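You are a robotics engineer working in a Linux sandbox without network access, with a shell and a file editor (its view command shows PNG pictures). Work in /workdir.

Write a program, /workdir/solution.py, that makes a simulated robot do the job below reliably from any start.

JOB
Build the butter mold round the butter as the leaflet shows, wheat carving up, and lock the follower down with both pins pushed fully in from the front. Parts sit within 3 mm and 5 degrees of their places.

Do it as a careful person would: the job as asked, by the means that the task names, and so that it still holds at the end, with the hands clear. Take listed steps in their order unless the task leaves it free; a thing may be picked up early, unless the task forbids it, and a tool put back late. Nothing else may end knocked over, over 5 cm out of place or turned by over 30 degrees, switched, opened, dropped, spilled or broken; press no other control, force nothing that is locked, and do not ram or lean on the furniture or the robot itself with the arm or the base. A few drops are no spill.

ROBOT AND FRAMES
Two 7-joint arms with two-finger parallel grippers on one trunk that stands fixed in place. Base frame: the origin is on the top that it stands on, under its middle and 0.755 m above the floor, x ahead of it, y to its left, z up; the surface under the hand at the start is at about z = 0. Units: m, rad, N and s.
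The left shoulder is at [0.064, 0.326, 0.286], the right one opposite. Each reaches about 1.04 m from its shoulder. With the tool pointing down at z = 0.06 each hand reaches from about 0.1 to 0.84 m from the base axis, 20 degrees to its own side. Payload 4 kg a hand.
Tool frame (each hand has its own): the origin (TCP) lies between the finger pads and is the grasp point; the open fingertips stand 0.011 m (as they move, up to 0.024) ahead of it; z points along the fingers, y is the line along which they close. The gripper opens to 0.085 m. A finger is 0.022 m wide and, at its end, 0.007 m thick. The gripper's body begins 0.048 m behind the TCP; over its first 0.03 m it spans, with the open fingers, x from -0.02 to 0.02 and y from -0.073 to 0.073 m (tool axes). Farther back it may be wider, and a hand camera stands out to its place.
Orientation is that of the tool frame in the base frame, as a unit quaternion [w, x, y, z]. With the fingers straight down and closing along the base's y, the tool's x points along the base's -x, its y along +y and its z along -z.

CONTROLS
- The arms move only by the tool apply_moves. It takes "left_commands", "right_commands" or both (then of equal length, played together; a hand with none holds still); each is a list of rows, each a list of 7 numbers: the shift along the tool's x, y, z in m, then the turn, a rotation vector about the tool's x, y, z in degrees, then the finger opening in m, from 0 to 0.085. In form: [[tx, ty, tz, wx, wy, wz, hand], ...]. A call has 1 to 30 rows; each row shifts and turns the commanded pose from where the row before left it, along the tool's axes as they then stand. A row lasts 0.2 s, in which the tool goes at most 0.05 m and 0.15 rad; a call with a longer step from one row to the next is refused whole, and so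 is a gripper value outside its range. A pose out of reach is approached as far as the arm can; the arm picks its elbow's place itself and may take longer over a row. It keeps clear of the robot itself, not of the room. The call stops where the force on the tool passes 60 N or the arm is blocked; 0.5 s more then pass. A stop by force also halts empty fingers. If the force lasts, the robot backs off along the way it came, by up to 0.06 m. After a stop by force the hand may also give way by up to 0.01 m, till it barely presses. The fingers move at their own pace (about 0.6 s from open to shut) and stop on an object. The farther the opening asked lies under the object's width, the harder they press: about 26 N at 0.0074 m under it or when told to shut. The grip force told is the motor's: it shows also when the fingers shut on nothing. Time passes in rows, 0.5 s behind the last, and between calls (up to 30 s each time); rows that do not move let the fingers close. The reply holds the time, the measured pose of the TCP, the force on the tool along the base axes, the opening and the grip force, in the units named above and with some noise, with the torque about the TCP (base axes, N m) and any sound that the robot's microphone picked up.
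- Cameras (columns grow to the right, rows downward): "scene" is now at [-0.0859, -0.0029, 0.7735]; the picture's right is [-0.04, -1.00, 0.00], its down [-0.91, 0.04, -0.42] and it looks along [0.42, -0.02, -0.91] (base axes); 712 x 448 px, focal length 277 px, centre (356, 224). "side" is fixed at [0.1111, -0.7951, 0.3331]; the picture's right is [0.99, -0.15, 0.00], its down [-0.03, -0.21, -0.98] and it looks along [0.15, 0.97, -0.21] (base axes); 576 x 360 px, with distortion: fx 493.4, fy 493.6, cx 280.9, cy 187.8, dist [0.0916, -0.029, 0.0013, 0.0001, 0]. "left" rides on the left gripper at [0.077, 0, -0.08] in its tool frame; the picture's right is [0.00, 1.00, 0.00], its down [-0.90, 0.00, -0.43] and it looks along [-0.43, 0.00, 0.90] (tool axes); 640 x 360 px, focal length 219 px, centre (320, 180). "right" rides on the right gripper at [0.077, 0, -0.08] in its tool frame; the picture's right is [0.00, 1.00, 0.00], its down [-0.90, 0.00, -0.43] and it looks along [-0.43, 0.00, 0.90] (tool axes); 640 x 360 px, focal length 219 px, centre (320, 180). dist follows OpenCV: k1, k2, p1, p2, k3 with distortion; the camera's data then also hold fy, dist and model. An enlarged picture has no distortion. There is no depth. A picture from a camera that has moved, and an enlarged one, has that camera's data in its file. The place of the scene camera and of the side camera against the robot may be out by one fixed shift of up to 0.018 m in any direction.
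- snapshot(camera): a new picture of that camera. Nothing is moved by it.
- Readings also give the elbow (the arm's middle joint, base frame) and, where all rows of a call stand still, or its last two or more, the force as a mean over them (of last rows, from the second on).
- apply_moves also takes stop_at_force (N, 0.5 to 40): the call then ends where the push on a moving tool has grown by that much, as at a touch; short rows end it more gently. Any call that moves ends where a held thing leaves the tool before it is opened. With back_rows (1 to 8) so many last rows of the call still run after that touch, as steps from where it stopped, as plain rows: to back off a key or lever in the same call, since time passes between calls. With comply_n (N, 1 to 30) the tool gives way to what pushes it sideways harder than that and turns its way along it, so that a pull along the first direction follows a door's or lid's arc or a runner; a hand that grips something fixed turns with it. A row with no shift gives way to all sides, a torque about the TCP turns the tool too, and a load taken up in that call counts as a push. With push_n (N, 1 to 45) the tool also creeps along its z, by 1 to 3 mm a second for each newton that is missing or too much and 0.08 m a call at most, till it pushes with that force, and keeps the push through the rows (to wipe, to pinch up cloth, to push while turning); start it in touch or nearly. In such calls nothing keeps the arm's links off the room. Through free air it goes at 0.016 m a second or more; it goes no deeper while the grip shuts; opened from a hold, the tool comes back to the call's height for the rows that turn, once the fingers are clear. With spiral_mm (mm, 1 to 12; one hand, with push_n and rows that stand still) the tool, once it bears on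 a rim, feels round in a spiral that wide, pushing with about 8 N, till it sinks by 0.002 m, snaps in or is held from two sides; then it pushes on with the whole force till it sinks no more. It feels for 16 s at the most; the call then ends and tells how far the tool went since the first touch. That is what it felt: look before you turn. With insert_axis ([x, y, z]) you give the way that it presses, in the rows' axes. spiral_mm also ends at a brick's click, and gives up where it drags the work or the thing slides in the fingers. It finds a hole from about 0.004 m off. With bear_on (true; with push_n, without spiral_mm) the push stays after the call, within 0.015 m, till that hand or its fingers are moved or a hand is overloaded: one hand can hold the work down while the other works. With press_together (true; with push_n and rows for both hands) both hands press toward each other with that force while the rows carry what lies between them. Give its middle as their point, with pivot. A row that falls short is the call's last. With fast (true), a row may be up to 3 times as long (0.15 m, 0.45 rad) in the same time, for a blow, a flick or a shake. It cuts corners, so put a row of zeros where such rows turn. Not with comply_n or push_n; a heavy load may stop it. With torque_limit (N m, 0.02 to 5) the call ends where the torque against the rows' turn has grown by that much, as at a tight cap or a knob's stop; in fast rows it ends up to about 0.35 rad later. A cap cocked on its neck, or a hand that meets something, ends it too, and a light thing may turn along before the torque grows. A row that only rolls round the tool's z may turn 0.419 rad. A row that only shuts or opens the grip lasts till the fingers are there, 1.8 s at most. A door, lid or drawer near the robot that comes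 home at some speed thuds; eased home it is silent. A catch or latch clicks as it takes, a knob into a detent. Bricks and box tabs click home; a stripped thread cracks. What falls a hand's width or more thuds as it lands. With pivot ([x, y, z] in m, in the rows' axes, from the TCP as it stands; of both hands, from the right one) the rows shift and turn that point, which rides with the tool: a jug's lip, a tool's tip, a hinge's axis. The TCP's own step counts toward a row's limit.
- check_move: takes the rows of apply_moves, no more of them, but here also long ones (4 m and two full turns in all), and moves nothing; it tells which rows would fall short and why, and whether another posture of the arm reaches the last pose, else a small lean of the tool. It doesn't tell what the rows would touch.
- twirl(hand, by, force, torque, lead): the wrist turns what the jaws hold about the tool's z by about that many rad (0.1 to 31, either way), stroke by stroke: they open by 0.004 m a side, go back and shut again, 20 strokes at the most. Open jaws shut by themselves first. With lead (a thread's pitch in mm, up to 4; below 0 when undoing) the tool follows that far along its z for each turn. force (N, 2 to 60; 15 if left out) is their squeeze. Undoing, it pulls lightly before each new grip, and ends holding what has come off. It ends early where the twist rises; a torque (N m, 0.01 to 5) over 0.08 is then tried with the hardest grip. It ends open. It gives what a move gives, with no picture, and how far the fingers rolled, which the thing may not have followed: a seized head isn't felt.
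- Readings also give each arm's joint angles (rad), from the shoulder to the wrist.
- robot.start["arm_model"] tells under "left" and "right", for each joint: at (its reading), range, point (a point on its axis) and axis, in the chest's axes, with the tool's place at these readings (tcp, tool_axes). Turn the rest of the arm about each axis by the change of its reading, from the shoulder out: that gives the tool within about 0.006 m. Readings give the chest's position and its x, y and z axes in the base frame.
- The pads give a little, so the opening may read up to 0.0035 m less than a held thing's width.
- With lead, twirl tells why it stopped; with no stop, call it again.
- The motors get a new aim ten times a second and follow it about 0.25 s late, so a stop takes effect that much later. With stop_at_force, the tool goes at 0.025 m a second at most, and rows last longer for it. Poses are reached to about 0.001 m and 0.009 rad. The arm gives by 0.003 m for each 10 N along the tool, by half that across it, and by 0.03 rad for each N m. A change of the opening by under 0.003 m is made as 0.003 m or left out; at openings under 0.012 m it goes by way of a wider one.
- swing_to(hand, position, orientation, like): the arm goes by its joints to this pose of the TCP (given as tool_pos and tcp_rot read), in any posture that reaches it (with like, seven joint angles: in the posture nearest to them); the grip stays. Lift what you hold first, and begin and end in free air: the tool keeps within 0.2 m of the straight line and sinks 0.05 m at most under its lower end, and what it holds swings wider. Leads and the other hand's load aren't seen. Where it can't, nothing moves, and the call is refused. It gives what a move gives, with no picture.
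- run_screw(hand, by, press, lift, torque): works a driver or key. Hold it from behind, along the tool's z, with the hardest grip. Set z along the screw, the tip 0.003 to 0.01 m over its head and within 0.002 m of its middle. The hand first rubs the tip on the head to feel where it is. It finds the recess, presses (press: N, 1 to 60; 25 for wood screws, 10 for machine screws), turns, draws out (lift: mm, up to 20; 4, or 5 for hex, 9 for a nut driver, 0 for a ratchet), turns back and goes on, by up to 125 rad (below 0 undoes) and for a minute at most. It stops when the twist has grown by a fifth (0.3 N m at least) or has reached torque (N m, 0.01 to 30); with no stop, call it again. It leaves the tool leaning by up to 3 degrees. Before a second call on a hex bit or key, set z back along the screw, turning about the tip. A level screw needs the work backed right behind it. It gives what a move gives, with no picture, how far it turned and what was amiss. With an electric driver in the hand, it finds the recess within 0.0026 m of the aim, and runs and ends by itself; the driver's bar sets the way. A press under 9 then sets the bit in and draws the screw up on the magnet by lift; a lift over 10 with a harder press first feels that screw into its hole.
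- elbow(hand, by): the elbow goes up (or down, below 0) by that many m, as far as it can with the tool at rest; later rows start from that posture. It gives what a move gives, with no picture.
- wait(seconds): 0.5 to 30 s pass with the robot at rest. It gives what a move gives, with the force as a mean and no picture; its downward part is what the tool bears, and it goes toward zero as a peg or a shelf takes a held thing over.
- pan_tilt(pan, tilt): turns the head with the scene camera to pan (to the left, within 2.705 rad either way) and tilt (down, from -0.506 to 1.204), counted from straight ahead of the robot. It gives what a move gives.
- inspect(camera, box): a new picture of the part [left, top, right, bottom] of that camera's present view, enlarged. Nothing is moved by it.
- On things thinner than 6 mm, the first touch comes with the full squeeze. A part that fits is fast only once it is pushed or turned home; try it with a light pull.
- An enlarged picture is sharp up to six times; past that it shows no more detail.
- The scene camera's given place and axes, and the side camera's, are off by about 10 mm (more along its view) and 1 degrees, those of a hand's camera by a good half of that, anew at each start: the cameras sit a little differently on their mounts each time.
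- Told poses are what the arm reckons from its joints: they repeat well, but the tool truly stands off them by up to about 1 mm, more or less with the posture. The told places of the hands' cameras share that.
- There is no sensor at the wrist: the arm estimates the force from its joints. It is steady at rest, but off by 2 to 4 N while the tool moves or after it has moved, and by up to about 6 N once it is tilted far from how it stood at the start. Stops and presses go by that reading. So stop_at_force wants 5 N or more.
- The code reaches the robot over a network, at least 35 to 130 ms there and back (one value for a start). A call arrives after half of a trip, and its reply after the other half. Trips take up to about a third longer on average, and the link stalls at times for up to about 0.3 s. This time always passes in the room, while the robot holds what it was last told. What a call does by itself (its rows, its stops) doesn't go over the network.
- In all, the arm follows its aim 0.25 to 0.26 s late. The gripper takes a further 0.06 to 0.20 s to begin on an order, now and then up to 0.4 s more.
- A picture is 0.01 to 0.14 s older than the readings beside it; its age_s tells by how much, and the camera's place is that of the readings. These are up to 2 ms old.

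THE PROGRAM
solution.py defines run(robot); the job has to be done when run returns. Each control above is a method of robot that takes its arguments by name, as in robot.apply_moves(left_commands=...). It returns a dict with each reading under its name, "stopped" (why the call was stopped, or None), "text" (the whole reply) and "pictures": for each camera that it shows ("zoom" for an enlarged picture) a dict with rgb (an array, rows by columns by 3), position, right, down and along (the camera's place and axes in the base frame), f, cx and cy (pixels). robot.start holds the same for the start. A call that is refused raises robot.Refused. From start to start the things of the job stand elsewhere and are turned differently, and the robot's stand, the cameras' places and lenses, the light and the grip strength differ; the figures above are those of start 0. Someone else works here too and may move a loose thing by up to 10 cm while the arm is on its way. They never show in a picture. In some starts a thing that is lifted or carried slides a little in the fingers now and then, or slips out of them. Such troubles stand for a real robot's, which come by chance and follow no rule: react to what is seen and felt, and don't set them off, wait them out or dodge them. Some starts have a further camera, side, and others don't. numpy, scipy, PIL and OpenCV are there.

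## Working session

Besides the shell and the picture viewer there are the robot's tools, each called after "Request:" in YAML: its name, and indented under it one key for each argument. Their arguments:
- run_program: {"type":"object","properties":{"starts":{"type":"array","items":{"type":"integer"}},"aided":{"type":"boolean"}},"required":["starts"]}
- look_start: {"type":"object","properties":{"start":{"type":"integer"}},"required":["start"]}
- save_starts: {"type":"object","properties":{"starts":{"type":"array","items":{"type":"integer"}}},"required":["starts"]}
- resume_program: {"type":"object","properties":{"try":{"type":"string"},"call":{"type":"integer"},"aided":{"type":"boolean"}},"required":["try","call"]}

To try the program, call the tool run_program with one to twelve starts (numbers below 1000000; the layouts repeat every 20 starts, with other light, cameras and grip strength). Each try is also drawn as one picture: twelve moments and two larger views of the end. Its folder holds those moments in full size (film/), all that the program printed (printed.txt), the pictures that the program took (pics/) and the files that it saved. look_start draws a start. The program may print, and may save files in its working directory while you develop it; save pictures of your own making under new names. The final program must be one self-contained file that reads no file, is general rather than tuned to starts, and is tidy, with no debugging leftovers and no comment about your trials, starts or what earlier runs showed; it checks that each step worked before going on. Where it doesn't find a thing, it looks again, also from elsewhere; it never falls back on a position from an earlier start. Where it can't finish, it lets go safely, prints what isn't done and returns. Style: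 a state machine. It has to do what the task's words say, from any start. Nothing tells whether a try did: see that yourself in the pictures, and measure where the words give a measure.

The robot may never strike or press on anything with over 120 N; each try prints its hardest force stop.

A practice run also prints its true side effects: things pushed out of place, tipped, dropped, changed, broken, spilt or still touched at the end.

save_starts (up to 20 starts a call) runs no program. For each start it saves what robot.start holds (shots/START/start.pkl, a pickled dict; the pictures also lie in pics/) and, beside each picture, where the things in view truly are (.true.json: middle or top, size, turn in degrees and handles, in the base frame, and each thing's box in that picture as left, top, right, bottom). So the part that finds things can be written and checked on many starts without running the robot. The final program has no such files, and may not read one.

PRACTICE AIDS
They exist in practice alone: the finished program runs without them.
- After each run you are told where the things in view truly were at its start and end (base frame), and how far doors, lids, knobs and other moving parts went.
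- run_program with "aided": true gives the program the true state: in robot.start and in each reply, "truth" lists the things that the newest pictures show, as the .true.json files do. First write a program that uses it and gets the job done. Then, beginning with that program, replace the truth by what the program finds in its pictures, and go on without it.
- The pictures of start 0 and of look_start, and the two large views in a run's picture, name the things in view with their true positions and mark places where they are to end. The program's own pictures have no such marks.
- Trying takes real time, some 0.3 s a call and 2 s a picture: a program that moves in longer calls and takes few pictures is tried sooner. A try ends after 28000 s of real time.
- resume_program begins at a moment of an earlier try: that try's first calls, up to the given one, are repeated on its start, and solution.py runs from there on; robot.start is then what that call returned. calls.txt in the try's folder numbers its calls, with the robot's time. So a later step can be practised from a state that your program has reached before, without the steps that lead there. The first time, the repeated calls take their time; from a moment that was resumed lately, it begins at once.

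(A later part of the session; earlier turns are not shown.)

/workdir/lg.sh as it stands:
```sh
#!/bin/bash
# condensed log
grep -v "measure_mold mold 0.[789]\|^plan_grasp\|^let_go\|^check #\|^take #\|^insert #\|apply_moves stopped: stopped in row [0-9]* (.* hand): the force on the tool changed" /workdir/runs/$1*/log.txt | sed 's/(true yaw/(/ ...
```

```bash
cd /workdir; ./lg.sh 024_start30 | awk '/find_part.*the butter/{f=1} /find_part.*the back/{f=0} /find_part.*the left pin/{f=1} f' | head -130
```

```text
find_part #142 t=323.6 real=312 the butter 
approach #148 t=338.0 real=321 ('left', 0, 0, 0, 0) 
 [243] resting_fit butter 0.97 [340.3 -5.2 11.1] [89.9 0. 0.] err [2.3 -0.2 -0.9] ( -90.0 tilt 0)
 [244] resting_fit butter 0.97 [340.3 -5.2 11.1] [89.9 -0.1 -0.1] err [2.3 -0.2 -0.9] ( -90.0 tilt 0)
 [245] resting_fit butter 0.97 [340.3 -5.2 11.1] [89.9 0. 0.] err [2.3 -0.2 -0.9] ( -90.0 tilt 0)
 [246] resting_fit butter 0.97 [340.3 -5.2 11.1] [89.9 -0. 0.] err [2.3 -0.2 -0.9] ( -90.0 tilt 0)
 [247] resting_fit butter 0.82 [353.6 -9.2 18.] [89.9 0. 0.] err [15.6 -4.2 6.] ( -90.0 tilt 0)
 [248] resting_fit butter 0.82 [353.4 -6.6 15.] [90.1 4.9 0.5] err [15.5 -0.7 2.9] ( -90.0 tilt 0)
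 [249] resting_fit butter 0.70 [340.3 -15.8 11.1] [89.9 0. 0.] err [2.3 -10.8 -0.9] ( -90.0 tilt 0)
 [250] resting_fit butter 0.71 [340.2 -15.8 11.3] [89.9 -0.1 0.8] err [2.4 -10.8 -0.7] ( -90.0 tilt 0)
 search butter 0.03 [(0.97, 340, -5, 11), (0.82, 354, -9, 18), (0.7, 340, -16, 11)]
 [251] resting_fit butter 0.93 [0.97, 0.87] [340.4 -5.2 11.3] [90. 0. 0.] err [2.4 -0.2 -0.7] ( -90.0 tilt 0)
 [252] resting_fit butter 0.95 [0.93, 0.98] [340.2 -4.9 11.1] [90.1 0.7 0.6] err [2.3 0.2 -0.9] ( -90.0 tilt 0)
 move left True off [-0.3 0.3 -0.4] 0.4 [1.3, -0.9, -0.7] 
 [253] take butter 0.97 [340.4 -4.6 11.4] [90.1 0.2 0.] err [2.4 0.5 -0.6] ( -90.0 tilt 0)
 pinch 48.6 0.048 3.7
carry #168 t=368.0 real=344 (0.048, 3.7)
 [255] measure_hold butter 0.65 [0.66, 0.63] [215.8 -70. 134.6] [90.2 3.4 0.] err [0.8 0.7 -1.4] ( -90.0 tilt 0)
 [256] measure_hold butter 0.73 [0.41, 0.91] [215. -64.4 133.1] [89.9 1.1 -0.2] err [-0.1 5.8 -2.9] ( -90.0 tilt 0)
 [258] measure_hold butter 0.70 [0.45, 0.92] [216.6 -70.4 105.4] [89.9 -0.3 -0.4] err [-0.5 5.5 -3.6] ( -90.0 tilt 1)
 [259] measure_hold butter 0.71 [0.46, 0.92] [216.6 -70.4 105.6] [89.9 -0.4 -0.4] err [-0.4 5.5 -3.4] ( -90.0 tilt 1)
 #178 apply_moves stopped: stopped in row 6 (left hand): the held thing left the tool; the commanded pose is now the measu
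 move left False off [0.1 0.1 29.] 0.3 [0.7, 0.2, 0.0] 
 [261] measure_hold butter 0.36 [0.44, 0.31] [216.5 -70.7 105.5] [89.9 0.3 -0.4] err [-0.6 2.3 -2.5] ( -90.0 tilt 19)
 [262] measure_hold butter 0.50 [0.47, 0.32] [216.4 -71. 81.6] [89.8 1.4 -0.4] err [-0.7 2.2 -26.4] ( -90.0 tilt 19)
 [264] measure_hold butter 0.34 [0.43, 0.27] [216.4 -71. 116.3] [89.8 -2.1 0.] err [-0.6 2.6 -0.7] ( -90.0 tilt 20)
 [265] measure_hold butter 0.45 [0.43, 0.28] [216.4 -70. 91.9] [89.7 1.4 0.] err [-0.6 4.3 -25.1] ( -90.0 tilt 20)
 [267] measure_hold butter 0.27 [0.37, 0.21] [216.2 -70.8 127.2] [89.9 -0. 0.] err [-0.8 3.2 0.2] ( -90.0 tilt 20)
 [268] measure_hold butter 0.42 [0.64, 0.24] [216.4 -67.6 127.1] [90. 0.1 0.] err [-0.6 6.4 0.1] ( -90.0 tilt 20)
 [270] measure_hold butter 0.26 [0.35, 0.2] [217.1 -70.7 136.] [89.9 1.4 0.] err [0.1 2.6 -1.] ( -90.0 tilt 20)
 [271] measure_hold butter 0.43 [0.63, 0.29] [217.1 -66.2 133.9] [89.9 0.4 0.] err [0.1 6.9 -3.1] ( -90.0 tilt 20)
put_back #191 t=392.6 real=378 
 move left True off [0.1 0.1 1.7] 0.3 [1.2, -0.5, 4.2] 
find_part #194 t=399.2 real=384 the butter 
 [272] resting_fit butter 0.99 [345.1 -4.9 5.4] [90.5 0. 0.] err [5.1 0.1 -6.6] ( -90.0 tilt 0)
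 [273] resting_fit butter 0.99 [344.4 -4.8 6.2] [90.7 -0.4 1.1] err [4.6 0.2 -5.8] ( -90.0 tilt 0)
 [274] resting_fit butter 0.66 [333.6 -5. 7.9] [90.4 0. 0.] err [-6.4 0. -4.1] ( -90.0 tilt 0)
 [275] resting_fit butter 0.74 [333. -4.4 9.6] [91.4 -2.2 -1.] err [-7.2 0.1 -2.4] ( -90.0 tilt 0)
 [276] resting_fit butter 0.73 [343. 6.1 8.8] [90.7 0. 0.] err [3. 11.1 -3.2] ( -90.0 tilt 0)
 [277] resting_fit butter 0.72 [341.1 6. 11.3] [90.9 -0.3 2.9] err [1.7 11. -0.7] ( -90.0 tilt 0)
 [278] resting_fit butter 0.73 [342.9 -12.9 9.3] [90.6 0. 0.] err [2.9 -7.9 -2.7] ( -90.0 tilt 0)
 [279] resting_fit butter 0.75 [341.1 -12.7 11.7] [90.4 0.2 2.9] err [1.6 -7.7 -0.3] ( -90.0 tilt 0)
 [280] resting_fit butter 0.77 [353.1 -4.8 7.2] [90.6 0. 0.] err [13.1 0.2 -4.8] ( -90.0 tilt 0)
 [281] resting_fit butter 0.75 [352.3 -3.8 9.] [92.1 -3.2 -0.7] err [12.2 0.6 -3.1] ( -90.0 tilt 0)
 [282] resting_fit butter 0.56 [329.6 6.5 10.2] [94.3 0. 0.] err [-10.4 11.5 -1.8] ( -90.0 tilt 0)
 [283] resting_fit butter 0.62 [330.6 6.4 13.9] [91.8 -2.7 -0.5] err [-9.5 10.9 1.9] ( -90.0 tilt 0)
 [284] resting_fit butter 0.45 [318.5 -5. 7.4] [89.8 0. 0.] err [-21.5 -0. -4.6] ( -90.0 tilt 0)
 [285] resting_fit butter 0.43 [318.5 -4.8 7.2] [90.5 -1.1 0.3] err [-21.5 -0. -4.8] ( -90.0 tilt 0)
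 search butter 0.22 [(0.99, 345, -5, 5), (0.77, 353, -5, 7), (0.73, 343, -13, 9), (0.73, 343, 6, 9)]
approach #200 t=409.4 real=396 ('right', 0, 0, 0, 1) 
 [286] resting_fit butter 0.71 [346.8 -5.2 7.6] [90.1 0. 0.] err [6.8 -0.2 -4.4] ( -90.0 tilt 0)
 [287] resting_fit butter 0.82 [348.2 -5.4 7.8] [90.4 1.1 -9.6] err [6.4 -0.2 -4.4] ( -90.0 tilt 0)
 [288] resting_fit butter 0.95 [340.7 -4.6 11.8] [90. 0. 0.] err [0.7 0.4 -0.2] ( -90.0 tilt 0)
 [289] resting_fit butter 0.95 [340.7 -4.6 11.9] [90. -0.1 0.4] err [0.8 0.4 -0.1] ( -90.0 tilt 0)
 [290] resting_fit butter 0.76 [351.4 -4.9 10.] [89.9 0. 0.] err [11.4 0.1 -2.] ( -90.0 tilt 0)
 [291] resting_fit butter 0.74 [351.8 -4.6 11.6] [89.7 -0.2 1.2] err [12. 0.3 -0.4] ( -90.0 tilt 0)
 [292] resting_fit butter 0.70 [340.7 6.4 11.8] [90. 0. 0.] err [0.7 11.4 -0.2] ( -90.0 tilt 0)
 [293] resting_fit butter 0.70 [340.7 6.4 11.8] [90.1 0.2 -0.] err [0.7 11.5 -0.2] ( -90.0 tilt 0)
 search butter 0.03 [(0.95, 341, -5, 12), (0.76, 351, -5, 10), (0.7, 341, 6, 12)]
 [294] resting_fit butter 0.95 [0.94, 0.96] [340.8 -5. 11.8] [89.9 0. 0.] err [0.8 0. -0.2] ( -90.0 tilt 0)
 [295] resting_fit butter 0.95 [0.93, 0.97] [340.6 -5. 11.8] [90. -0.5 1.6] err [0.9 -0.1 -0.3] ( -90.0 tilt 0)
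 move right True off [-0. 0.1 -0.5] 0.2 [0.9, 1.4, 1.0] 
 [296] take butter 0.99 [340.9 -5. 11.2] [90.1 -0.5 0.1] err [0.9 -0.1 -0.8] ( -90.0 tilt 0)
 pinch 48.6 0.0484 3.6
carry #220 t=443.6 real=421 (0.0484, 3.6)
 [298] measure_hold butter 0.76 [0.73, 0.78] [217.6 -71.2 134.1] [-89.9 -0. 0.2] err [0.6 -0.2 -0.9] ( -90.0 tilt 0)
 [299] measure_hold butter 0.76 [0.73, 0.78] [217.6 -71.2 134.1] [-89.9 -0. 0.2] err [0.6 -0.2 -0.9] ( -90.0 tilt 0)
 [301] measure_hold butter 0.65 [0.65, 0.64] [214.7 -67.8 106.4] [-89.9 1.5 0.2] err [-0.3 -0.1 -0.6] ( -90.0 tilt 0)
 [302] measure_hold butter 0.65 [0.65, 0.64] [214.7 -67.8 106.4] [-89.9 1.5 0.2] err [-0.3 -0.1 -0.6] ( -90.0 tilt 0)
 move right True off [0.7 0.5 0.2] 0.1 [1.4, 0.8, 0.0] 
 [304] check butter 0.98 [0.97, 0.99] [216.8 -66.6 50.2] [-90.4 0.1 0.4] err [0.7 1.3 0.2] ( -90.0 tilt 0)
find_part #235 t=461.4 real=442 the butter 
approach #240 t=472.1 real=449 ('right', 0, 0, 0, 0) 
 [305] resting_fit butter 0.97 [216.5 -66.9 50.] [-90.3 0. 0.] err [0.5 1.1 -0.] ( -90.0 tilt 0)
 [306] resting_fit butter 0.97 [216.6 -66.8 49.9] [-90.2 -0.3 0.3] err [0.5 1.3 -0.1] ( -90.0 tilt 0)
 [307] resting_fit butter 0.80 [213.1 -72.7 42.] [89.7 0. 0.] err [-2.9 -4.7 -8.] ( -90.0 tilt 0)
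 [308] resting_fit butter 0.81 [212.8 -73.2 41.] [90.1 0.9 -0.7] err [-3.4 -5.1 -9.] ( -90.0 tilt 0)
 [309] resting_fit butter 0.69 [227.7 -67.3 45.7] [89.7 0. 0.] err [11.7 0.7 -4.3] ( -90.0 tilt 0)
 [310] resting_fit butter 0.66 [227.7 -67.2 45.9] [89.6 -0.3 0.7] err [11.8 0.7 -4.1] ( -90.0 tilt 0)
 [311] resting_fit butter 0.49 [206.2 -74.9 37.5] [86.6 0. 0.] err [-9.8 -6.9 -12.5] ( -90.0 tilt 0)
 [312] resting_fit butter 0.49 [206. -75.1 37.] [87. 0.6 0.2] err [-9.9 -7. -13.] ( -90.0 tilt 0)
 search butter 0.03 []
 [313] resting_fit butter 0.96 [0.97, 0.94] [216.7 -66.8 50.4] [-90.2 0. 0.] err [0.7 1.2 0.4] ( -90.0 tilt 0)
 [314] resting_fit butter 0.97 [0.98, 0.96] [216.4 -64.4 50.2] [-90.2 -0.1 -1.9] err [0.7 3.7 0.2] ( -90.0 tilt 0)
 move right True off [0.8 0.6 0.1] 0.1 [1.2, 2.0, 0.1] 
 [315] take butter 0.93 [216.8 -66.8 49.9] [-90.7 -0.2 -0.] err [0.8 1.2 -0.1] ( -90.0 tilt 0)
 pinch 46.3 0.0468 2.0
carry #272 t=515.3 real=482 (0.0468, 2.0)
 [317] measure_hold butter 0.58 [0.66, 0.46] [216.3 -70.5 133.6] [-89.9 -0.8 0.2] err [0.2 -0.4 -2.4] ( -90.0 tilt 1)
 [318] measure_hold butter 0.58 [0.66, 0.47] [215.5 -69.7 136.4] [-89.6 -1.1 0.4] err [-0.5 0.5 0.4] ( -90.0 tilt 1)
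 [320] measure_hold butter 0.60 [0.66, 0.49] [215.6 -68.3 105.6] [-90.2 0.7 0.4] err [-1.5 0.6 -0.4] ( -91.0 tilt 0)
 [321] measure_hold butter 0.62 [0.68, 0.46] [216.3 -69.3 102.7] [-90.5 0.2 0.2] err [-0.7 -0.4 -3.3] ( -91.0 tilt 0)
 move right True off [-0.1 0.2 0.2] 0.1 [0.5, 1.5, -0.9] 
 [323] check butter 0.73 [0.71, 0.75] [215.2 -70.6 50.8] [-90.3 -0.3 0.4] err [-0.9 2.4 0.8] ( -90.0 tilt 0)
find_part #372 t=674.4 real=633 the left pin 
 [377] resting_fit pin 0.70 [186.8 -316.4 28.2] [0.1 0.8 -0.] err [0.8 -1.4 -1.8] ( -90.0 tilt 90)
 [378] resting_fit pin 0.76 [186.3 -240. 29.3] [-0. 0. -0.] err [0.3 -0. -0.7] ( -90.0 tilt 90)
 [379] resting_fit pin 0.67 [203.9 -315.4 30.] [0.5 -1.1 -0.] err [17.9 -0.4 -0.] ( -90.0 tilt 90)
 [380] resting_fit pin 0.65 [203.5 -239.3 31.2] [0. -0.6 -0.] err [17.5 0.7 1.2] ( -90.0 tilt 90)
 [381] resting_fit pin 0.59 [179.2 -315.8 30.] [-177.9 0.4 -0.] err [-6.8 -0.8 0.] ( -90.0 tilt 90)
 [382] resting_fit pin 0.18 [188. -306.6 30.] [15.3 -3.9 -0.] err [2. 8.4 -0.] ( -90.0 tilt 90)
 [383] resting_fit pin 0.21 [186.1 -232.7 30.5] [7.4 -1. 0.] err [0.1 7.3 0.5] ( -90.0 tilt 90)
 [384] resting_fit pin 0.65 [174. -239.6 30.9] [1. -2.9 -0.] err [-12. 0.4 0.9] ( -90.0 tilt 90)
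 search pin 0.22 [(0.76, 186, -240, 29), (0.7, 187, -316, 28), (0.67, 204, -315, 30), (0.65, 204, -239, 31)]
approach #377 t=683.6 real=648 ('left', -50, 0, 180, 0) 
 [385] resting_fit pin 0.85 [187.6 -240.8 30.4] [0.3 -2.2 -0.] err [1.6 -0.8 0.4] ( -90.0 tilt 90)
 [386] resting_fit pin 0.82 [187.7 -240.8 30.5] [0.1 -1.5 0.] err [1.7 -0.8 0.5] ( -90.0 tilt 90)
 [387] resting_fit pin 0.79 [187.8 -315.7 30.8] [0.1 -1.1 -0.1] err [1.8 -0.7 0.8] ( -90.0 tilt 90)
 [388] resting_fit pin 0.05 [199.6 -317.1 28.] [-1.9 0.9 0.] err [13.6 -2.1 -2.] ( -90.0 tilt 90)
 search pin 0.03 [(0.82, 188, -241, 30)]
 [389] resting_fit pin 0.83 [0.83, 0.83] [187.7 -240.7 30.7] [-0. -1. 0.] err [1.7 -0.7 0.7] ( -90.0 tilt 90)
 move left True off [0.3 -0.2 0.5] 0.1 [1.7, -0.3, -1.4] 
 [390] take pin 0.82 [187.4 -240.6 30.9] [-0.2 -1.1 0.] err [1.4 -0.6 0.9] ( -90.0 tilt 90)
carry #384 t=704.1 real=658 (0.0156, 26.2)
 [392] measure_hold pin 0.68 [0.75, 0.55] [116.5 -39.5 131.1] [-0.2 0.6 0.1] err [1.5 -0.5 0.1] ( -90.0 tilt 91)
 [393] measure_hold pin 0.68 [0.75, 0.55] [116.5 -39.5 131.1] [-0.2 0.6 0.1] err [1.5 -0.5 0.1] ( -90.0 tilt 91)
 [395] measure_hold pin 0.72 [0.78, 0.59] [117.2 -40.3 86.3] [-0.2 -0.1 0.1] err [1.2 -0.3 -0.7] ( -90.0 tilt 90)
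 [396] measure_hold pin 0.72 [0.78, 0.59] [117.2 -40.3 86.3] [-0.2 -0.1 0.1] err [1.2 -0.3 -0.7] ( -90.0 tilt 90)
 move left True off [-0.6 0.5 0.8] 0.2 [2.1, 0.0, -3.5] 
 [398] check pin 0.67 [0.72, 0.56] [198.5 -40.2 86.2] [-0. -0.6 0.1] err [1.5 -0.2 0.2] ( -90.0 tilt 89)
push_pin #400 t=726.5 real=684 
 move left False off [-3.2 0. 0.4] 0.5 [2.0, 0.2, -1.1] 
 [400] check pin 0.67 [0.71, 0.61] [211.9 -40.6 86.7] [-0.2 -0.1 0.1] err [2.9 -0.6 0.7] ( -90.0 tilt 90)
find_part #408 t=738.7 real=696 the right pin 
 check: left hand would fall short: row 6, 7, 8 (row 6: the arm would meet the other arm; short by 0.008 m and 0.0 rad; another posture of the arm rea
 check: left hand would fall short: row 4, 5, 6, 7, 8, 9 (row 4: the arm would meet the other arm; short by 0.004 m and 0.0 rad; another posture of th
 check: left hand would fall short: row 10, 11, 12, 13 (row 10: the arm would meet the other arm; short by 0.011 m and 0.0 rad; another posture of the
 check: left hand would fall short: row 8, 9, 10, 11, 12, 13, 14 (row 8: the arm would meet the other arm; short by 0.045 m and 0.0 rad; another postu
approach #417 t=748.7 real=706 ('left', -50, 20, 180, 2) 
 [401] resting_fit pin 0.87 [186.6 -316.1 29.4] [1.6 -3.4 -0.2] err [0.6 -1.1 -0.6] ( -90.0 tilt 90)
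```

```bash
cd /workdir && ls && cat build.sh lg.sh && wc -l src/* && cat src/e_job.py
```

```text
__pycache__
base2.py
build.sh
lg.sh
lib0.py
m1.py
m2.py
m3.py
m4.py
meas.py
mont.py
pics
proto.py
proto2.py
runs
shots
sol_dev.py
solution.py
src
start0
summ.py
t0.py
t1.py
t10.py
t11.py
t2.py
t3.py
t4.py
t5.py
t6.py
t7.py
t8.py
t9.py
v
vis0.py
#!/bin/bash
cd /workdir; cat src/a_geom.py src/b_vision.py src/c_kit.py src/d_robot.py src/e_job.py > solution.py
[ "$1" = dev ] && cat src/z_dev.py >> solution.py
[ -n "$2" ] && echo "RESUME = '$(ls /workdir/runs/$2*/state$3.pkl)'" >> solution.py
python3 -m py_compile solution.py && wc -l solution.py
#!/bin/bash
# condensed log
grep -v "measure_mold mold 0.[789]\|^plan_grasp\|^let_go\|^check #\|^take #\|^insert #\|apply_moves stopped: stopped in row [0-9]* (.* hand): the force on the tool changed" /workdir/runs/$1*/log.txt | sed 's/(true yaw/(/; s/  */ /g; s/\[ /[/g; s/ \]/]/g' | cut -c1-${2:-150}
  230 src/a_geom.py
  197 src/b_vision.py
   77 src/c_kit.py
  224 src/d_robot.py
  607 src/e_job.py
  101 src/z_dev.py
 1436 total


# ---------------------------------------------------------------- finding things

WORK_MIDDLE, WORK_EXTENT = (0.28, 0.0), (0.22, 0.47)
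SURE = 0.5              # the belief from which a thing counts as seen
LOOSE = spread(8, 8, 8, 6, 6, 6)
FIXED = np.zeros(6)


@dataclass(eq=False)
class Part:
    kind: Kind
    pose: np.ndarray

    @property
    def solid(self):
        return self.pose, self.kind.shape.bulk

    @property
    def corners(self):
        return apply(self.pose, self.kind.shape.corners)

    @property
    def middle(self):
        return (self.corners.min(0) + self.corners.max(0)) / 2

    def covers(self, other):
        """Whether the other's middle lies on this part, as seen from above."""
        return clearance(np.array([[*other.middle[:2], self.middle[2]]]), [self.solid]) < 10 * MM


def around(points, margin):
    """The corners of a box that holds the points with a margin."""
    return cloud(np.stack([points.min(0) - margin, points.max(0) + margin], -1)[None], 10.0)


def levelled(pose, height):
    """The pose set upright at a height, with its x turned away from the robot."""
    yaw = np.degrees(np.arctan2(pose[1, 0], pose[0, 0]))
    return shift(*pose[:2, 3], height) @ turn('z', (yaw + 90) % 180 - 90)


def best_fit(kind, guesses, views, doubt, reach, solids=()):
    """Fit a part from each guess; gives the belief and the pose of the best fit."""
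    poses = [fit(kind.shape, guess, views, doubt, reach, solids) for guess in guesses]
    return max(((belief(kind.shape, kind.tint, pose, views, solids), pose) for pose in poses), key=lambda found: found[0])


def righted(kind, pose):
    """The pose tipped about the part's middle until one of its axes stands plumb."""
    axis = pose[:3, np.abs(pose[2, :3]).argmax()]
    tipping = np.cross(axis * np.sign(axis[2]), [0, 0, 1])
    middle = shift(*Part(kind, pose).middle)
    return middle @ twist(np.r_[0, 0, 0, unit(tipping) * np.arcsin(np.linalg.norm(tipping))]) @ inv(middle) @ pose


def resting_fit(kind, guesses, views, reach, solids, tips=()):
    """Fit a part that lies about. A small tilt hardly shows, so it counts as level unless a tilt fits clearly better."""
    if kind in (PIN, SLAB):
        sure, pose = best_fit(kind, guesses, views, LOOSE, reach, solids)
        return sure, rolled_level(pose) if kind is PIN else pose
    guesses, leaning = [righted(kind, guess) for guess in guesses], list(guesses)
    doubt = np.r_[LOOSE[:3], LOOSE[3:] * (np.abs(guesses[0][2, :3]) > 0.5)]
    level = best_fit(kind, guesses, views, doubt, reach, solids)
    leaning += [level[1] @ turn(axis, degrees) for degrees in tips for axis in 'xy']
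    tilted = best_fit(kind, leaning, views, LOOSE, reach, solids)
    clearly = tilted[0] > level[0] + 0.04 and apart(tilted[1], righted(kind, tilted[1]))[1] > 6.5
    return tilted if clearly else level


def search(kind, view, middle, extent, grounds, solids=(), count=5):
    """Parts of a kind lying around a middle, on one of the ground heights: (belief, pose), the surest first."""
    found = []
    for ground, rest in itertools.product(grounds, kind.rests):
        for place in spot(view, rest.plan, ground + rest.top, kind.tint, middle, extent, count):
            guesses = [place @ shift(z=ground) @ pose for pose in rest.poses]
            sure, pose = resting_fit(kind, guesses, [view], 6 * MM, solids)
            if sure > SURE and np.mean([clearance(point[None], solids) < 0 for point in apply(pose, kind.shape.core[::9])]) < 0.2:
                found.append((sure, pose))
    return sorted(found, key=lambda item: -item[0])


def hand_eye(views, sightings):
    """A camera's correction on its mount, and the slab's pose, from the slab as seen in each view."""
    def unpack(values):
        return twist(values[:6]), levelled(sightings[0], SLAB_TOP) @ twist([*values[6:8], 0, 0, 0, values[8]])

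    def misses(values):
        mount, slab = unpack(values)
        seen = [untwist(inv(slab) @ view.pose @ mount @ inv(view.pose) @ pose) for view, pose in zip(views, sightings)]
        return np.r_[np.ravel(seen / spread(1, 1, 1, 1, 1, 0.5)), values[:6] / spread(6, 6, 12, 1, 1, 1)]

    return unpack(least_squares(misses, np.zeros(9), loss='soft_l1').x)


# ---------------------------------------------------------------- the job

@dataclass(eq=False)
class Grasp:
    arm: Arm
    variant: np.ndarray     # the turn of the part that leaves its look unchanged, under which it is taken
    hold: np.ndarray        # the tool's pose in the part's axes
    place: np.ndarray       # where the part is let go, in the slab's axes
    name: tuple             # tells this way of taking the part from the others


class GiveUp(Exception):
    pass


class Job:
    """The state machine: each state is a method that returns the next state."""

    TRIES = 10

    def __init__(self, robot):
        self.rig = Rig(robot)
        self.slab = None            # the pose of the slab's top
        self.placed = {}            # the steps done: their parts' poses in the slab's axes
        self.mold = SLAB            # the look of the slab with these parts
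        self.loose = []             # the parts known to lie about
        self.mistaken = []          # what looked like a part from afar only
        self.step = self.part = self.grasp = self.holding = None
        self.tries, self.failed_grasps = 0, []

    def run(self):
        state = self.prepare
        try:
            while state:
                state = state()
        except (GiveUp, self.rig.robot.Refused) as reason:
            self.give_up(reason)

    # ------------------------------------------------------------ what is where

    def parts(self):
        """Everything known to stand there, but for the part at hand."""
        built = [Part(step.kind, self.slab @ pose) for step, pose in self.placed.items()]
        return [Part(SLAB, self.slab), *built, *(part for part in self.loose if part is not self.part)]

    def solids(self):
        return [part.solid for part in self.parts()]

    def obstacles(self):
        """The solids, and a fence before the leaflet and what stands beside it."""
        return [*self.solids(), (shift(self.slab[0, 3]), box_grid([(280, 600, -800, 800, 0, 400)]))]

    def skyline(self, start, end, margin=0.13):
        """The height of the tallest thing near the way from one pose to another."""
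        way = np.linspace(start[:2, 3], end[:2, 3], 20)
        corners = np.vstack([part.corners for part in [*self.parts(), *self.loose]])
        near = np.linalg.norm(corners[:, None, :2] - way, axis=-1).min(1) < margin
        return corners[near, 2].max(initial=SLAB_TOP)

    def way(self, start, end, hanging=0.025):
        """Waypoints over everything, for a tool with something hanging that far below it."""
        return route(start, end, self.skyline(start, end) + hanging + 0.03)

    def park(self, *arms):
        for arm in arms:
            arm.park(self.skyline(arm.aim, arm.parking) + 0.06 if self.slab is not None else 0.3)

    def work_area(self):
        return around(np.array([[*WORK_MIDDLE, 0.04]]), np.array([*WORK_EXTENT, 0.04]))

    def other_views(self):
        """Pictures from elsewhere, for when the scene camera doesn't show a thing."""
        yield self.rig.scene.look()
        for arm in self.rig.arms:
            for x, y in ((0.26, 0.26), (0.30, 0.05), (0.24, -0.16)):
                tool = shift(x, y * arm.side, 0.24) @ turn('z', 180) @ DOWN
                if arm.reaches(*route(arm.aim, tool, 0.24)) and arm.travel(*route(arm.aim, tool, 0.24)):
                    yield arm.camera.look()
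            self.park(arm)

    def before_mold(self):
        """The solids that may hide some of the mold."""
        return [part.solid for part in {*self.loose, self.part} if part]

    def measure_mold(self, view):
        """Follow the mold, which stands loose, in a picture of the working hand. Tells whether it was seen."""
        sure, pose = best_fit(self.mold, [self.slab], [view], spread(3, 3, 0.7, 0.1, 0.1, 1), 5 * MM, self.before_mold())
        if sure < 0.7:
            for _, found in search(self.mold, view, self.slab[:3, 3], (0.12, 0.12), [BOARD_TOP], self.before_mold())[:1]:
                sure, pose = best_fit(self.mold, [self.slab, levelled(found, SLAB_TOP)], [view],
                                      spread(3, 3, 0.7, 0.1, 0.1, 1), 5 * MM, self.before_mold())
        if sure > SURE:
            self.slab = pose
        return sure > SURE

    def align(self, view):
        """Correct a picture's pose by the mold in it. Tells whether the mold is where it was."""
        fit(self.mold.shape, self.slab, [view], FIXED, 4 * MM, self.before_mold(), spread(2, 2, 2, 0.15, 0.15, 0.15))
        return support(self.mold.shape, self.slab, [view], self.before_mold()) > 0.6

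    def both_views(self, arm):
        """The mold and the part at hand, seen by the working hand and from the side by the other."""
        own = arm.camera.look()
        self.measure_mold(own)
        side = self.rig.other(arm).camera.look(np.vstack([Part(SLAB, self.slab).corners, around(self.part.corners, 0.01)]))
        return [own, side] if self.align(side) else [own]

    def watch(self, arm):
        """Bring a hand to where its camera looks at the mold from the side."""
        middle = self.slab[:3, 3] + [-0.03 if self.step.kind is PIN else 0, 0, 0.05]
        for x, y, z in ((0.12, 0.33, 0.23), (0.16, 0.38, 0.25), (0.06, 0.40, 0.27)):
            tool = arm.camera.facing(middle + [x, y * arm.side, z], middle)
            if apart(arm.aim, tool)[0] < 0.02 or (arm.reaches(tool) and arm.travel(tool)):
                return

    # ------------------------------------------------------------ states: getting ready

    def prepare(self):
        self.rig.turn_head(0.0, 1.13)
        self.park(*self.rig.arms)
        return self.find_slab

    def find_slab(self):
        scene_view = self.rig.scene.look(self.work_area())
        for view in itertools.chain([scene_view], self.other_views()):
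            found = search(SLAB, view, WORK_MIDDLE, WORK_EXTENT, [BOARD_TOP])
            if found:
                self.slab = levelled(found[0][1], SLAB_TOP)
                break
        else:
            raise GiveUp('the slab was not found')
        for arm in self.rig.arms:
            self.park(self.rig.other(arm))
            if not any(self.calibrate(arm) for _ in range(3)):
                raise GiveUp(f'the {arm.name} camera does not show the slab')
        self.park(*self.rig.arms)
        self.calibrate_scene()
        return self.next_step

    def calibrate(self, arm):
        """Learn how a hand's camera sits, by looking at the slab from all sides."""
        arm.camera.mount, views, sightings = np.eye(4), [], []
        ahead = arm.azimuth(self.slab @ DOWN) + 180 * arm.side
        for y, z, yaw in ((0.06, 0.19, 0), (0, 0.19, 130), (0, 0.16, 45), (0, 0.19, -45), (0, 0.16, -130), (-0.06, 0.18, 0)):
            tool = shift(self.slab[0, 3], self.slab[1, 3] + y * arm.side, z) @ turn('z', ahead + yaw * arm.side) @ DOWN
            arm.travel(*route(arm.aim, tool, z))
            view = arm.camera.look()
            found = search(SLAB, view, self.slab[:3, 3], (0.06, 0.06), [BOARD_TOP], count=3)
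            if found:
                pose = found[0][1]
                views.append(view)
                sightings.append(pose if (inv(levelled(pose, 0)) @ pose)[0, 0] > 0 else pose @ HALF_TURN)
                self.slab = levelled(pose, SLAB_TOP)
        if len(views) < 4:
            return False
        mount, slab = hand_eye(views, sightings)
        told = views[0].pose
        for view in views:
            view.pose = view.pose @ mount
        self.slab = fit(SLAB_SHAPE, slab, views, spread(3, 3, 0, 0, 0, 1), 3 * MM, mount_doubt=spread(3, 3, 3, 0.5, 0.5, 0.5))
        arm.camera.mount = inv(told) @ views[0].pose
        arm.camera.learn_grey(self.slab, views)
        return support(SLAB_SHAPE, self.slab, views) > 0.7

    def calibrate_scene(self):
        view = self.rig.scene.look(self.work_area())
        told = view.pose
        for _, pose in search(SLAB, view, self.slab[:3, 3], (0.06, 0.06), [BOARD_TOP])[:1]:
            view.pose = shift(*self.slab[:3, 3] - pose[:3, 3]) @ told
            fit(SLAB_SHAPE, self.slab, [view], FIXED, 4 * MM, mount_doubt=spread(12, 12, 15, 0.8, 0.8, 0.8))
            self.rig.scene.mount = inv(told) @ view.pose
            self.rig.scene.learn_grey(self.slab, [view])

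    # ------------------------------------------------------------ states: fetching a part

    def next_step(self):
        self.step = next((step for step in STEPS if step not in self.placed), None)
        self.part, self.tries, self.failed_grasps = None, 0, []
        return self.find_part if self.step else self.finish

    def count_try(self):
        self.tries += 1
        if self.tries > self.TRIES:
            raise GiveUp(f'{self.step.name} could not be put in')

    def find_part(self):
        self.park(*self.rig.arms)
        self.part = None
        view = self.rig.scene.look(self.work_area())
        self.loose = [part for part in self.loose if self.still_there(part, view)]
        for kind in dict.fromkeys(step.kind for step in STEPS if step.kind is not PIN or self.step.kind is PIN):
            self.take_stock(kind, view, [BOARD_TOP])
        views = itertools.chain([view], self.other_views())
        while not any(part.kind is self.step.kind for part in self.loose):
            view = next(views, None)
            if view is None and self.mistaken:
                self.mistaken = []
                return self.find_part
            if view is None:
                raise GiveUp(f'{self.step.name} was not found')
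            self.take_stock(self.step.kind, view, [BOARD_TOP, 0.0, SLAB_TOP])
        self.park(*self.rig.arms)
        self.part = next(part for part in self.loose if part.kind is self.step.kind)
        return self.plan_grasp

    def still_there(self, part, view):
< truncated lines 354-360 >
...s):
        """Add the parts of a kind that a picture shows and that aren't known yet."""
        def missing():
            wanted = sum(step.kind is kind and step not in self.placed for step in STEPS)
            return wanted > sum(part.kind is kind for part in self.loose)

        if missing():
            for _, pose in search(kind, view, WORK_MIDDLE, WORK_EXTENT, grounds, self.solids(), count=8):
                part = Part(kind, pose)
                known = [other for other in self.loose + self.mistaken if other.kind is kind]
                if missing() and not any(other.covers(part) for other in known):
                    self.loose.append(part)

    def grasps(self):
        """The ways to take the part at hand and put it in its place, with their costs."""
        kind, place = self.step.kind, self.step.place
        if kind is PIN:
            variants = [(turn('x', roll), abs(roll) * 0.015) for roll in (0, 25, -25)]
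            turns = [(lean, yaw, abs(lean) * 0.015 + (yaw == 0) * 0.4) for lean in (0, 20, 35, 45, -20) for yaw in (180, 0)]
        else:
            variants = [(np.eye(4), 0), (HALF_TURN, 0)]
            turns = [(lean, yaw, abs(lean) * 0.03 + yaw * 0.002) for lean in (0, 20, -20, 35, -35)
                     for yaw in ((0, 90) if kind is FOLLOWER else (0,)) if not (lean and yaw)]
        obstacles, hand = self.obstacles(), cloud(hand_boxes(kind.width + 0.010), 0.008)
        for offset, (lean, yaw, turn_cost) in itertools.product(kind.offsets, turns):
            lowest = kind.tips + 0.011 * abs(np.sin(np.radians(lean)))
            hold = (shift(offset * MM, 0, lowest) @ turn('y', lean) @ turn('z', yaw)
                    @ shift(z=fingertip(kind.width)) @ DOWN)
            points = apply(hold, hand)
            if kind is PIN:
                places = [shift(-short * MM) @ place for short in range(8, 20, 2)]
                places = [pose for pose in places if clearance(apply(self.slab @ pose, points), obstacles) > 1.5 * MM][:1]
            else:
                places = [place, place @ HALF_TURN]
            places = [(pose, clearance(apply(self.slab @ pose, points), obstacles)) for pose in places]
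            for v, (variant, variant_cost) in enumerate(variants):
                source = self.part.pose @ variant
                taking = clearance(apply(source, points), obstacles)
                for (pose, putting), arm in itertools.product(places, self.rig.arms):
                    room, tools = min(taking, putting), (source @ hold, self.slab @ pose @ hold)
                    ease = min(arm.ease(shift(z=z) @ tool) for tool in tools for z in (0, 0.08))
                    if room > -1 * MM and ease > -0.4:
                        cost = (turn_cost + variant_cost + abs(offset) * 0.01 - 250 * min(room, 4 * MM) - ease
                                + 0.001 * abs(arm.winding(tools[0]) - arm.winding(tools[1])))
                        yield cost, Grasp(arm, variant, hold, pose, (arm.name, offset, lean, yaw, v))

    def plan_grasp(self):
        self.count_try()
        options = sorted(self.grasps(), key=lambda option: option[0] + 0.7 * self.failed_grasps.count(option[1].name))
        for _, self.grasp in options[:25]:
            arm, tool = self.grasp.arm, self.taking()
            there = self.way(arm.aim, self.viewpoint()) + [at_height(tool, self.viewpoint()[2, 3]), tool]
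            if arm.reaches(*there, *self.carrying(tool), *self.lining_up()):
                return self.approach
        self.loose.remove(self.part)
        return self.find_part

    def taking(self):
        return self.part.pose @ self.grasp.variant @ self.grasp.hold

    def viewpoint(self):
        """A pose for a first look at the part at hand, from a little to the side."""
        tool = self.taking()
        over = at_height(tool, max(self.skyline(tool, tool) + 0.055, tool[2, 3] + 0.09))
        aside = [shift(*0.05 * side * unit(tool[:3, 1] * [1, 1, 0])) @ over for side in (1, -1)]
        return max(aside, key=lambda pose: self.grasp.arm.ease(pose) + 8 * min(pose[0, 3], 0.25) - 2 * abs(pose[1, 3]))

    def lining_up(self):
        """The tool's poses with the part lined up before its place, and in its place."""
        end = self.slab @ self.grasp.place @ self.grasp.hold
        if self.step.kind is PIN:
            return [self.slab @ shift(-PIN_TRAVEL) @ self.step.place @ self.grasp.hold, end]
        return [shift(z=self.step.kind.hover) @ end, end]

    def carrying(self, start):
        """Waypoints for carrying the part from a pose to well over its place."""
        end = shift(z=0.045 if self.step.kind is PIN else 0.03) @ self.lining_up()[0]
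        hanging = end[2, 3] - apply(end @ inv(self.grasp.hold), self.step.kind.shape.corners)[:, 2].min()
        return self.way(start, end, max(hanging, 0.025))

    def approach(self):
        """Look at the part from two sides on the way down to it."""
        arm, part, kind = self.grasp.arm, self.part, self.step.kind
        if not arm.travel(*self.way(arm.aim, self.viewpoint()), opening=kind.width + 0.010):
            return self.grasp_failed()
        solids, planned = self.solids(), part.pose
        first = arm.camera.look(around(part.corners, 0.03))
        sure, pose = resting_fit(kind, [planned], [first], 8 * MM, solids, (10, -10))
        ground = min(max(part.corners[:, 2].min(), 0.0), SLAB_TOP)
        found = search(kind, first, part.middle, (0.03, 0.03), [BOARD_TOP if abs(ground - BOARD_TOP) < 0.012 else ground], solids, 3)
        if found and found[0][0] > sure + 0.01:
            sure, pose = found[0][0], nearest_twin(kind, found[0][1], planned)
        if sure < SURE:
            return self.part_missing()
        part.pose = pose
        if apart(part.pose, planned)[0] > 0.025 or apart(part.pose, planned)[1] > 25:
            return self.plan_grasp
        lift = part.corners[:, 2].max() + 0.012 - apply(self.taking(), [0, 0, fingertip(arm.opening)])[2]
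        over = self.taking() @ inv(self.grasp.hold) @ shift(z=max(lift, 0.02)) @ self.grasp.hold
        if not arm.travel(at_height(over, max(arm.aim[2, 3], over[2, 3])), over, step=0.02):
            return self.grasp_failed()
        second = arm.camera.look(around(part.corners, 0.012))
        guesses = [shift(*depth * MM * unit(first.eye - part.middle)) @ part.pose for depth in (0, 5, -5, 10, -10)]
        _, pose = resting_fit(kind, guesses, [first, second], 4 * MM, solids, (10, -10))
        if belief(kind.shape, kind.tint, pose, [second], solids) < SURE:
            self.loose.remove(part)
            return self.find_part
        part.pose = pose
        return self.take

    def part_missing(self):
        self.loose.remove(self.part)
        self.mistaken.append(self.part)
        return self.find_part

    def grasp_failed(self):
        self.failed_grasps.append(self.grasp.name)
        return self.find_part

    def take(self):
        arm, part, kind = self.grasp.arm, self.part, self.step.kind
        tool = self.taking()
        over = tool @ inv(self.grasp.hold) @ shift(z=arm.aim[2, 3] - tool[2, 3]) @ self.grasp.hold
        if clearance(apply(tool, cloud(hand_boxes(arm.opening), 0.008)), self.obstacles()) < -1.5 * MM:
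            return self.plan_grasp
        if not arm.move(over, tool, step=0.005, guard=7):
            arm.move(over)
            return self.grasp_failed()
        sure, pose = best_fit(kind, [part.pose], [arm.camera.look()], spread(4, 4, 1, 1, 1, 3), 5 * MM, self.solids())
        if sure < 0.7 * SURE or apart(pose, part.pose)[0] > 4 * MM:
            arm.move(over)
            self.loose.remove(part)
            return self.find_part
        if kind is BUTTER:
            arm.pinch(kind.width)
        else:
            arm.grip(0.0)
        if not self.holds():
            arm.grip(kind.width + 0.010)
            arm.move(over)
            return self.grasp_failed()
        self.loose.remove(part)
        self.holding, self.mistaken = tool, []
        return self.carry

    def holds(self):
        arm = self.grasp.arm
        return abs(arm.width - self.step.kind.width) < 6 * MM and arm.read('gripper_force') > 0.8

    # ------------------------------------------------------------ states: putting it in

    def carry(self):
        arm = self.grasp.arm
        if arm.move(shift(z=0.015) @ arm.aim, step=0.008):
            arm.travel(*self.carrying(arm.aim))
        if not self.holds():
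            return self.dropped
        self.watch(self.rig.other(arm))
        return self.insert

    def dropped(self):
        print(f'{self.step.name} slipped out of the fingers; looking for it')
        self.holding = None
        self.grasp.arm.move(shift(z=0.03) @ self.grasp.arm.aim)
        return self.find_part

    def measure_hold(self):
        """See how the part sits in the fingers, where it may have slid. Tells whether it was seen."""
        arm, kind = self.grasp.arm, self.step.kind
        self.part.pose = arm.pose @ inv(self.grasp.hold)
        views = self.both_views(arm)
        doubt = {PIN: spread(3, 1, 4, 0, 5, 1), FOLLOWER: spread(2, 2, 4, 4, 4, 4)}.get(kind, spread(3, 0.5, 4, 0.5, 4, 0.5))
        sure, pose = best_fit(kind, [self.part.pose], views, doubt, 4 * MM, self.solids())
        if sure < 0.8 or apart(pose, self.part.pose)[0] > 2 * MM:
            guesses = [shift(z=-slide * MM) @ self.part.pose for slide in range(-4, 29, 4)]
            guesses += [shift(*side * MM * arm.pose[:3, 0]) @ self.part.pose for side in (5, -5)]
            sure, pose = best_fit(kind, guesses, views, doubt, 4 * MM, self.solids())
        if sure > SURE:
            self.part.pose, self.grasp.hold = pose, inv(pose) @ arm.pose
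        return sure > SURE

    def insert(self):
        arm, kind = self.grasp.arm, self.step.kind
        for attempt in range(5):
            if not self.holds():
                return self.dropped
            if not self.measure_hold():
                arm.travel(shift(z=0.01) @ arm.aim)
                continue
            start, end = self.lining_up()
            if attempt == 0 or apart(arm.aim, start)[0] > 4 * MM:
                arm.travel(at_height(start, max(start[2, 3], arm.aim[2, 3])), start, step=0.015)
                if not (self.holds() and self.measure_hold()):
                    continue
                start, end = self.lining_up()
            first_bit = shift(*0.003 * unit(end[:3, 3] - start[:3, 3])) @ start
            arm.move(first_bit, shift(z=-kind.press) @ end, step=0.005, guard=7)
            if apart(arm.pose, end)[0] < 2.5 * MM or not self.holds():
                return self.let_go
            arm.travel(start, step=0.01)
        return self.put_back

    def put_back(self):
        """Return the part to where it was taken, to take it anew."""
        arm = self.grasp.arm
        self.failed_grasps.append(self.grasp.name)
        arm.travel(*self.way(arm.aim, shift(z=0.04) @ self.holding, 0.09))
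        arm.move(self.holding, step=0.005, guard=7)
        arm.grip(self.step.kind.width + 0.010)
        self.holding = None
        return self.find_part

    def let_go(self):
        arm, kind = self.grasp.arm, self.step.kind
        self.part.pose = arm.pose @ inv(self.grasp.hold)
        arm.grip(kind.width + 0.010)
        self.holding = None
        if kind is PIN:
            arm.move(self.slab @ shift(-0.022) @ inv(self.slab) @ arm.aim, step=0.01)
        arm.move(shift(z=0.02) @ arm.aim, step=0.008)
        arm.move(at_height(arm.aim, max(arm.aim[2, 3], self.skyline(arm.aim, arm.aim, 0.08) + 0.05, 0.16)))
        return self.check

    def check(self):
        """See whether the part that was let go sits in its place."""
        kind, place = self.step.kind, self.step.place
        views = self.both_views(self.grasp.arm)
        goal = nearest_twin(kind, self.slab @ place, self.part.pose)
        if kind is PIN:
            guesses = [goal @ shift(-out * MM) for out in range(0, 29, 4)]
            sure, pose = best_fit(kind, guesses, views, spread(4, 1, 1, 0, 1, 1), 3 * MM, self.solids())
        else:
            guesses = [self.part.pose, *(shift(z=high * MM) @ goal for high in (0, 4, 8))]
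            sure, pose = best_fit(kind, guesses, views, spread(3, 3, 3, 3, 3, 3), 4 * MM, self.solids())
        if sure < SURE:
            return self.find_part
        self.part.pose = pose
        distance, angle = apart(goal, pose)
        if kind is PIN and (inv(goal) @ pose)[0, 3] < -1.2 * MM:
            return self.push_pin
        if distance > 2.5 * MM or angle > 4:
            self.loose.append(self.part)
            return self.find_part
        self.placed[self.step] = inv(self.slab) @ pose
        self.mold = mold_of(self.placed)
        return self.next_step

    def push_pin(self):
        """Push the pin home with the side of the shut fingers."""
        self.count_try()
        home = self.slab @ self.step.place
        out = (inv(home) @ self.part.pose)[0, 3]
        worker = self.grasp.arm
        for arm, yaw in itertools.product((worker, self.rig.other(worker)), (180, 0)):
            if arm is not self.grasp.arm:
                self.park(worker, arm)
                self.grasp.arm = arm
            fingers = shift(-0.054 - 0.011, 0, fingertip(0.0) - 0.007) @ turn('z', yaw) @ DOWN
            behind, end = home @ shift(out - 0.010) @ fingers, home @ shift(2.5 * MM) @ fingers
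            over = at_height(behind, 0.17)
            there = self.way(arm.aim, over) if arm is not worker else [at_height(arm.aim, 0.17), over]
            if arm.reaches(*there, behind, end):
                arm.travel(*there, opening=0.0)
                if arm.travel(behind, step=0.02):
                    arm.move(end, step=0.0015, guard=6)
                arm.move(behind, over, step=0.02)
                arm.grip(0.05)
                self.watch(self.rig.other(arm))
                return self.check
        raise GiveUp(f'{self.step.name} is out of reach for pushing')

    # ------------------------------------------------------------ states: ending

    def finish(self):
        self.park(*self.rig.arms)
        print('The mold is built and both pins are in.')

    def give_up(self, reason):
        try:
            if self.holding is not None:
                self.put_back()
            self.park(*self.rig.arms)
        except self.rig.robot.Refused:
            print('The arms could not be moved aside.')
        print(f'Stopped: {reason}. Not done:', ', '.join(step.name for step in STEPS if step not in self.placed))


def rolled_level(pose):
    """The pose of a round thing, rolled about its x so that its y lies level."""
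    return pose @ turn('x', np.degrees(np.arctan2(-pose[2, 1], pose[2, 2])))


def nearest_twin(kind, pose, other):
    """Of the poses under which a part looks the same, the one nearest to another."""
    return pose if kind is PIN else min((pose, pose @ HALF_TURN), key=lambda twin: apart(twin, other)[1])


def run(robot):
    Job(robot).run()
```

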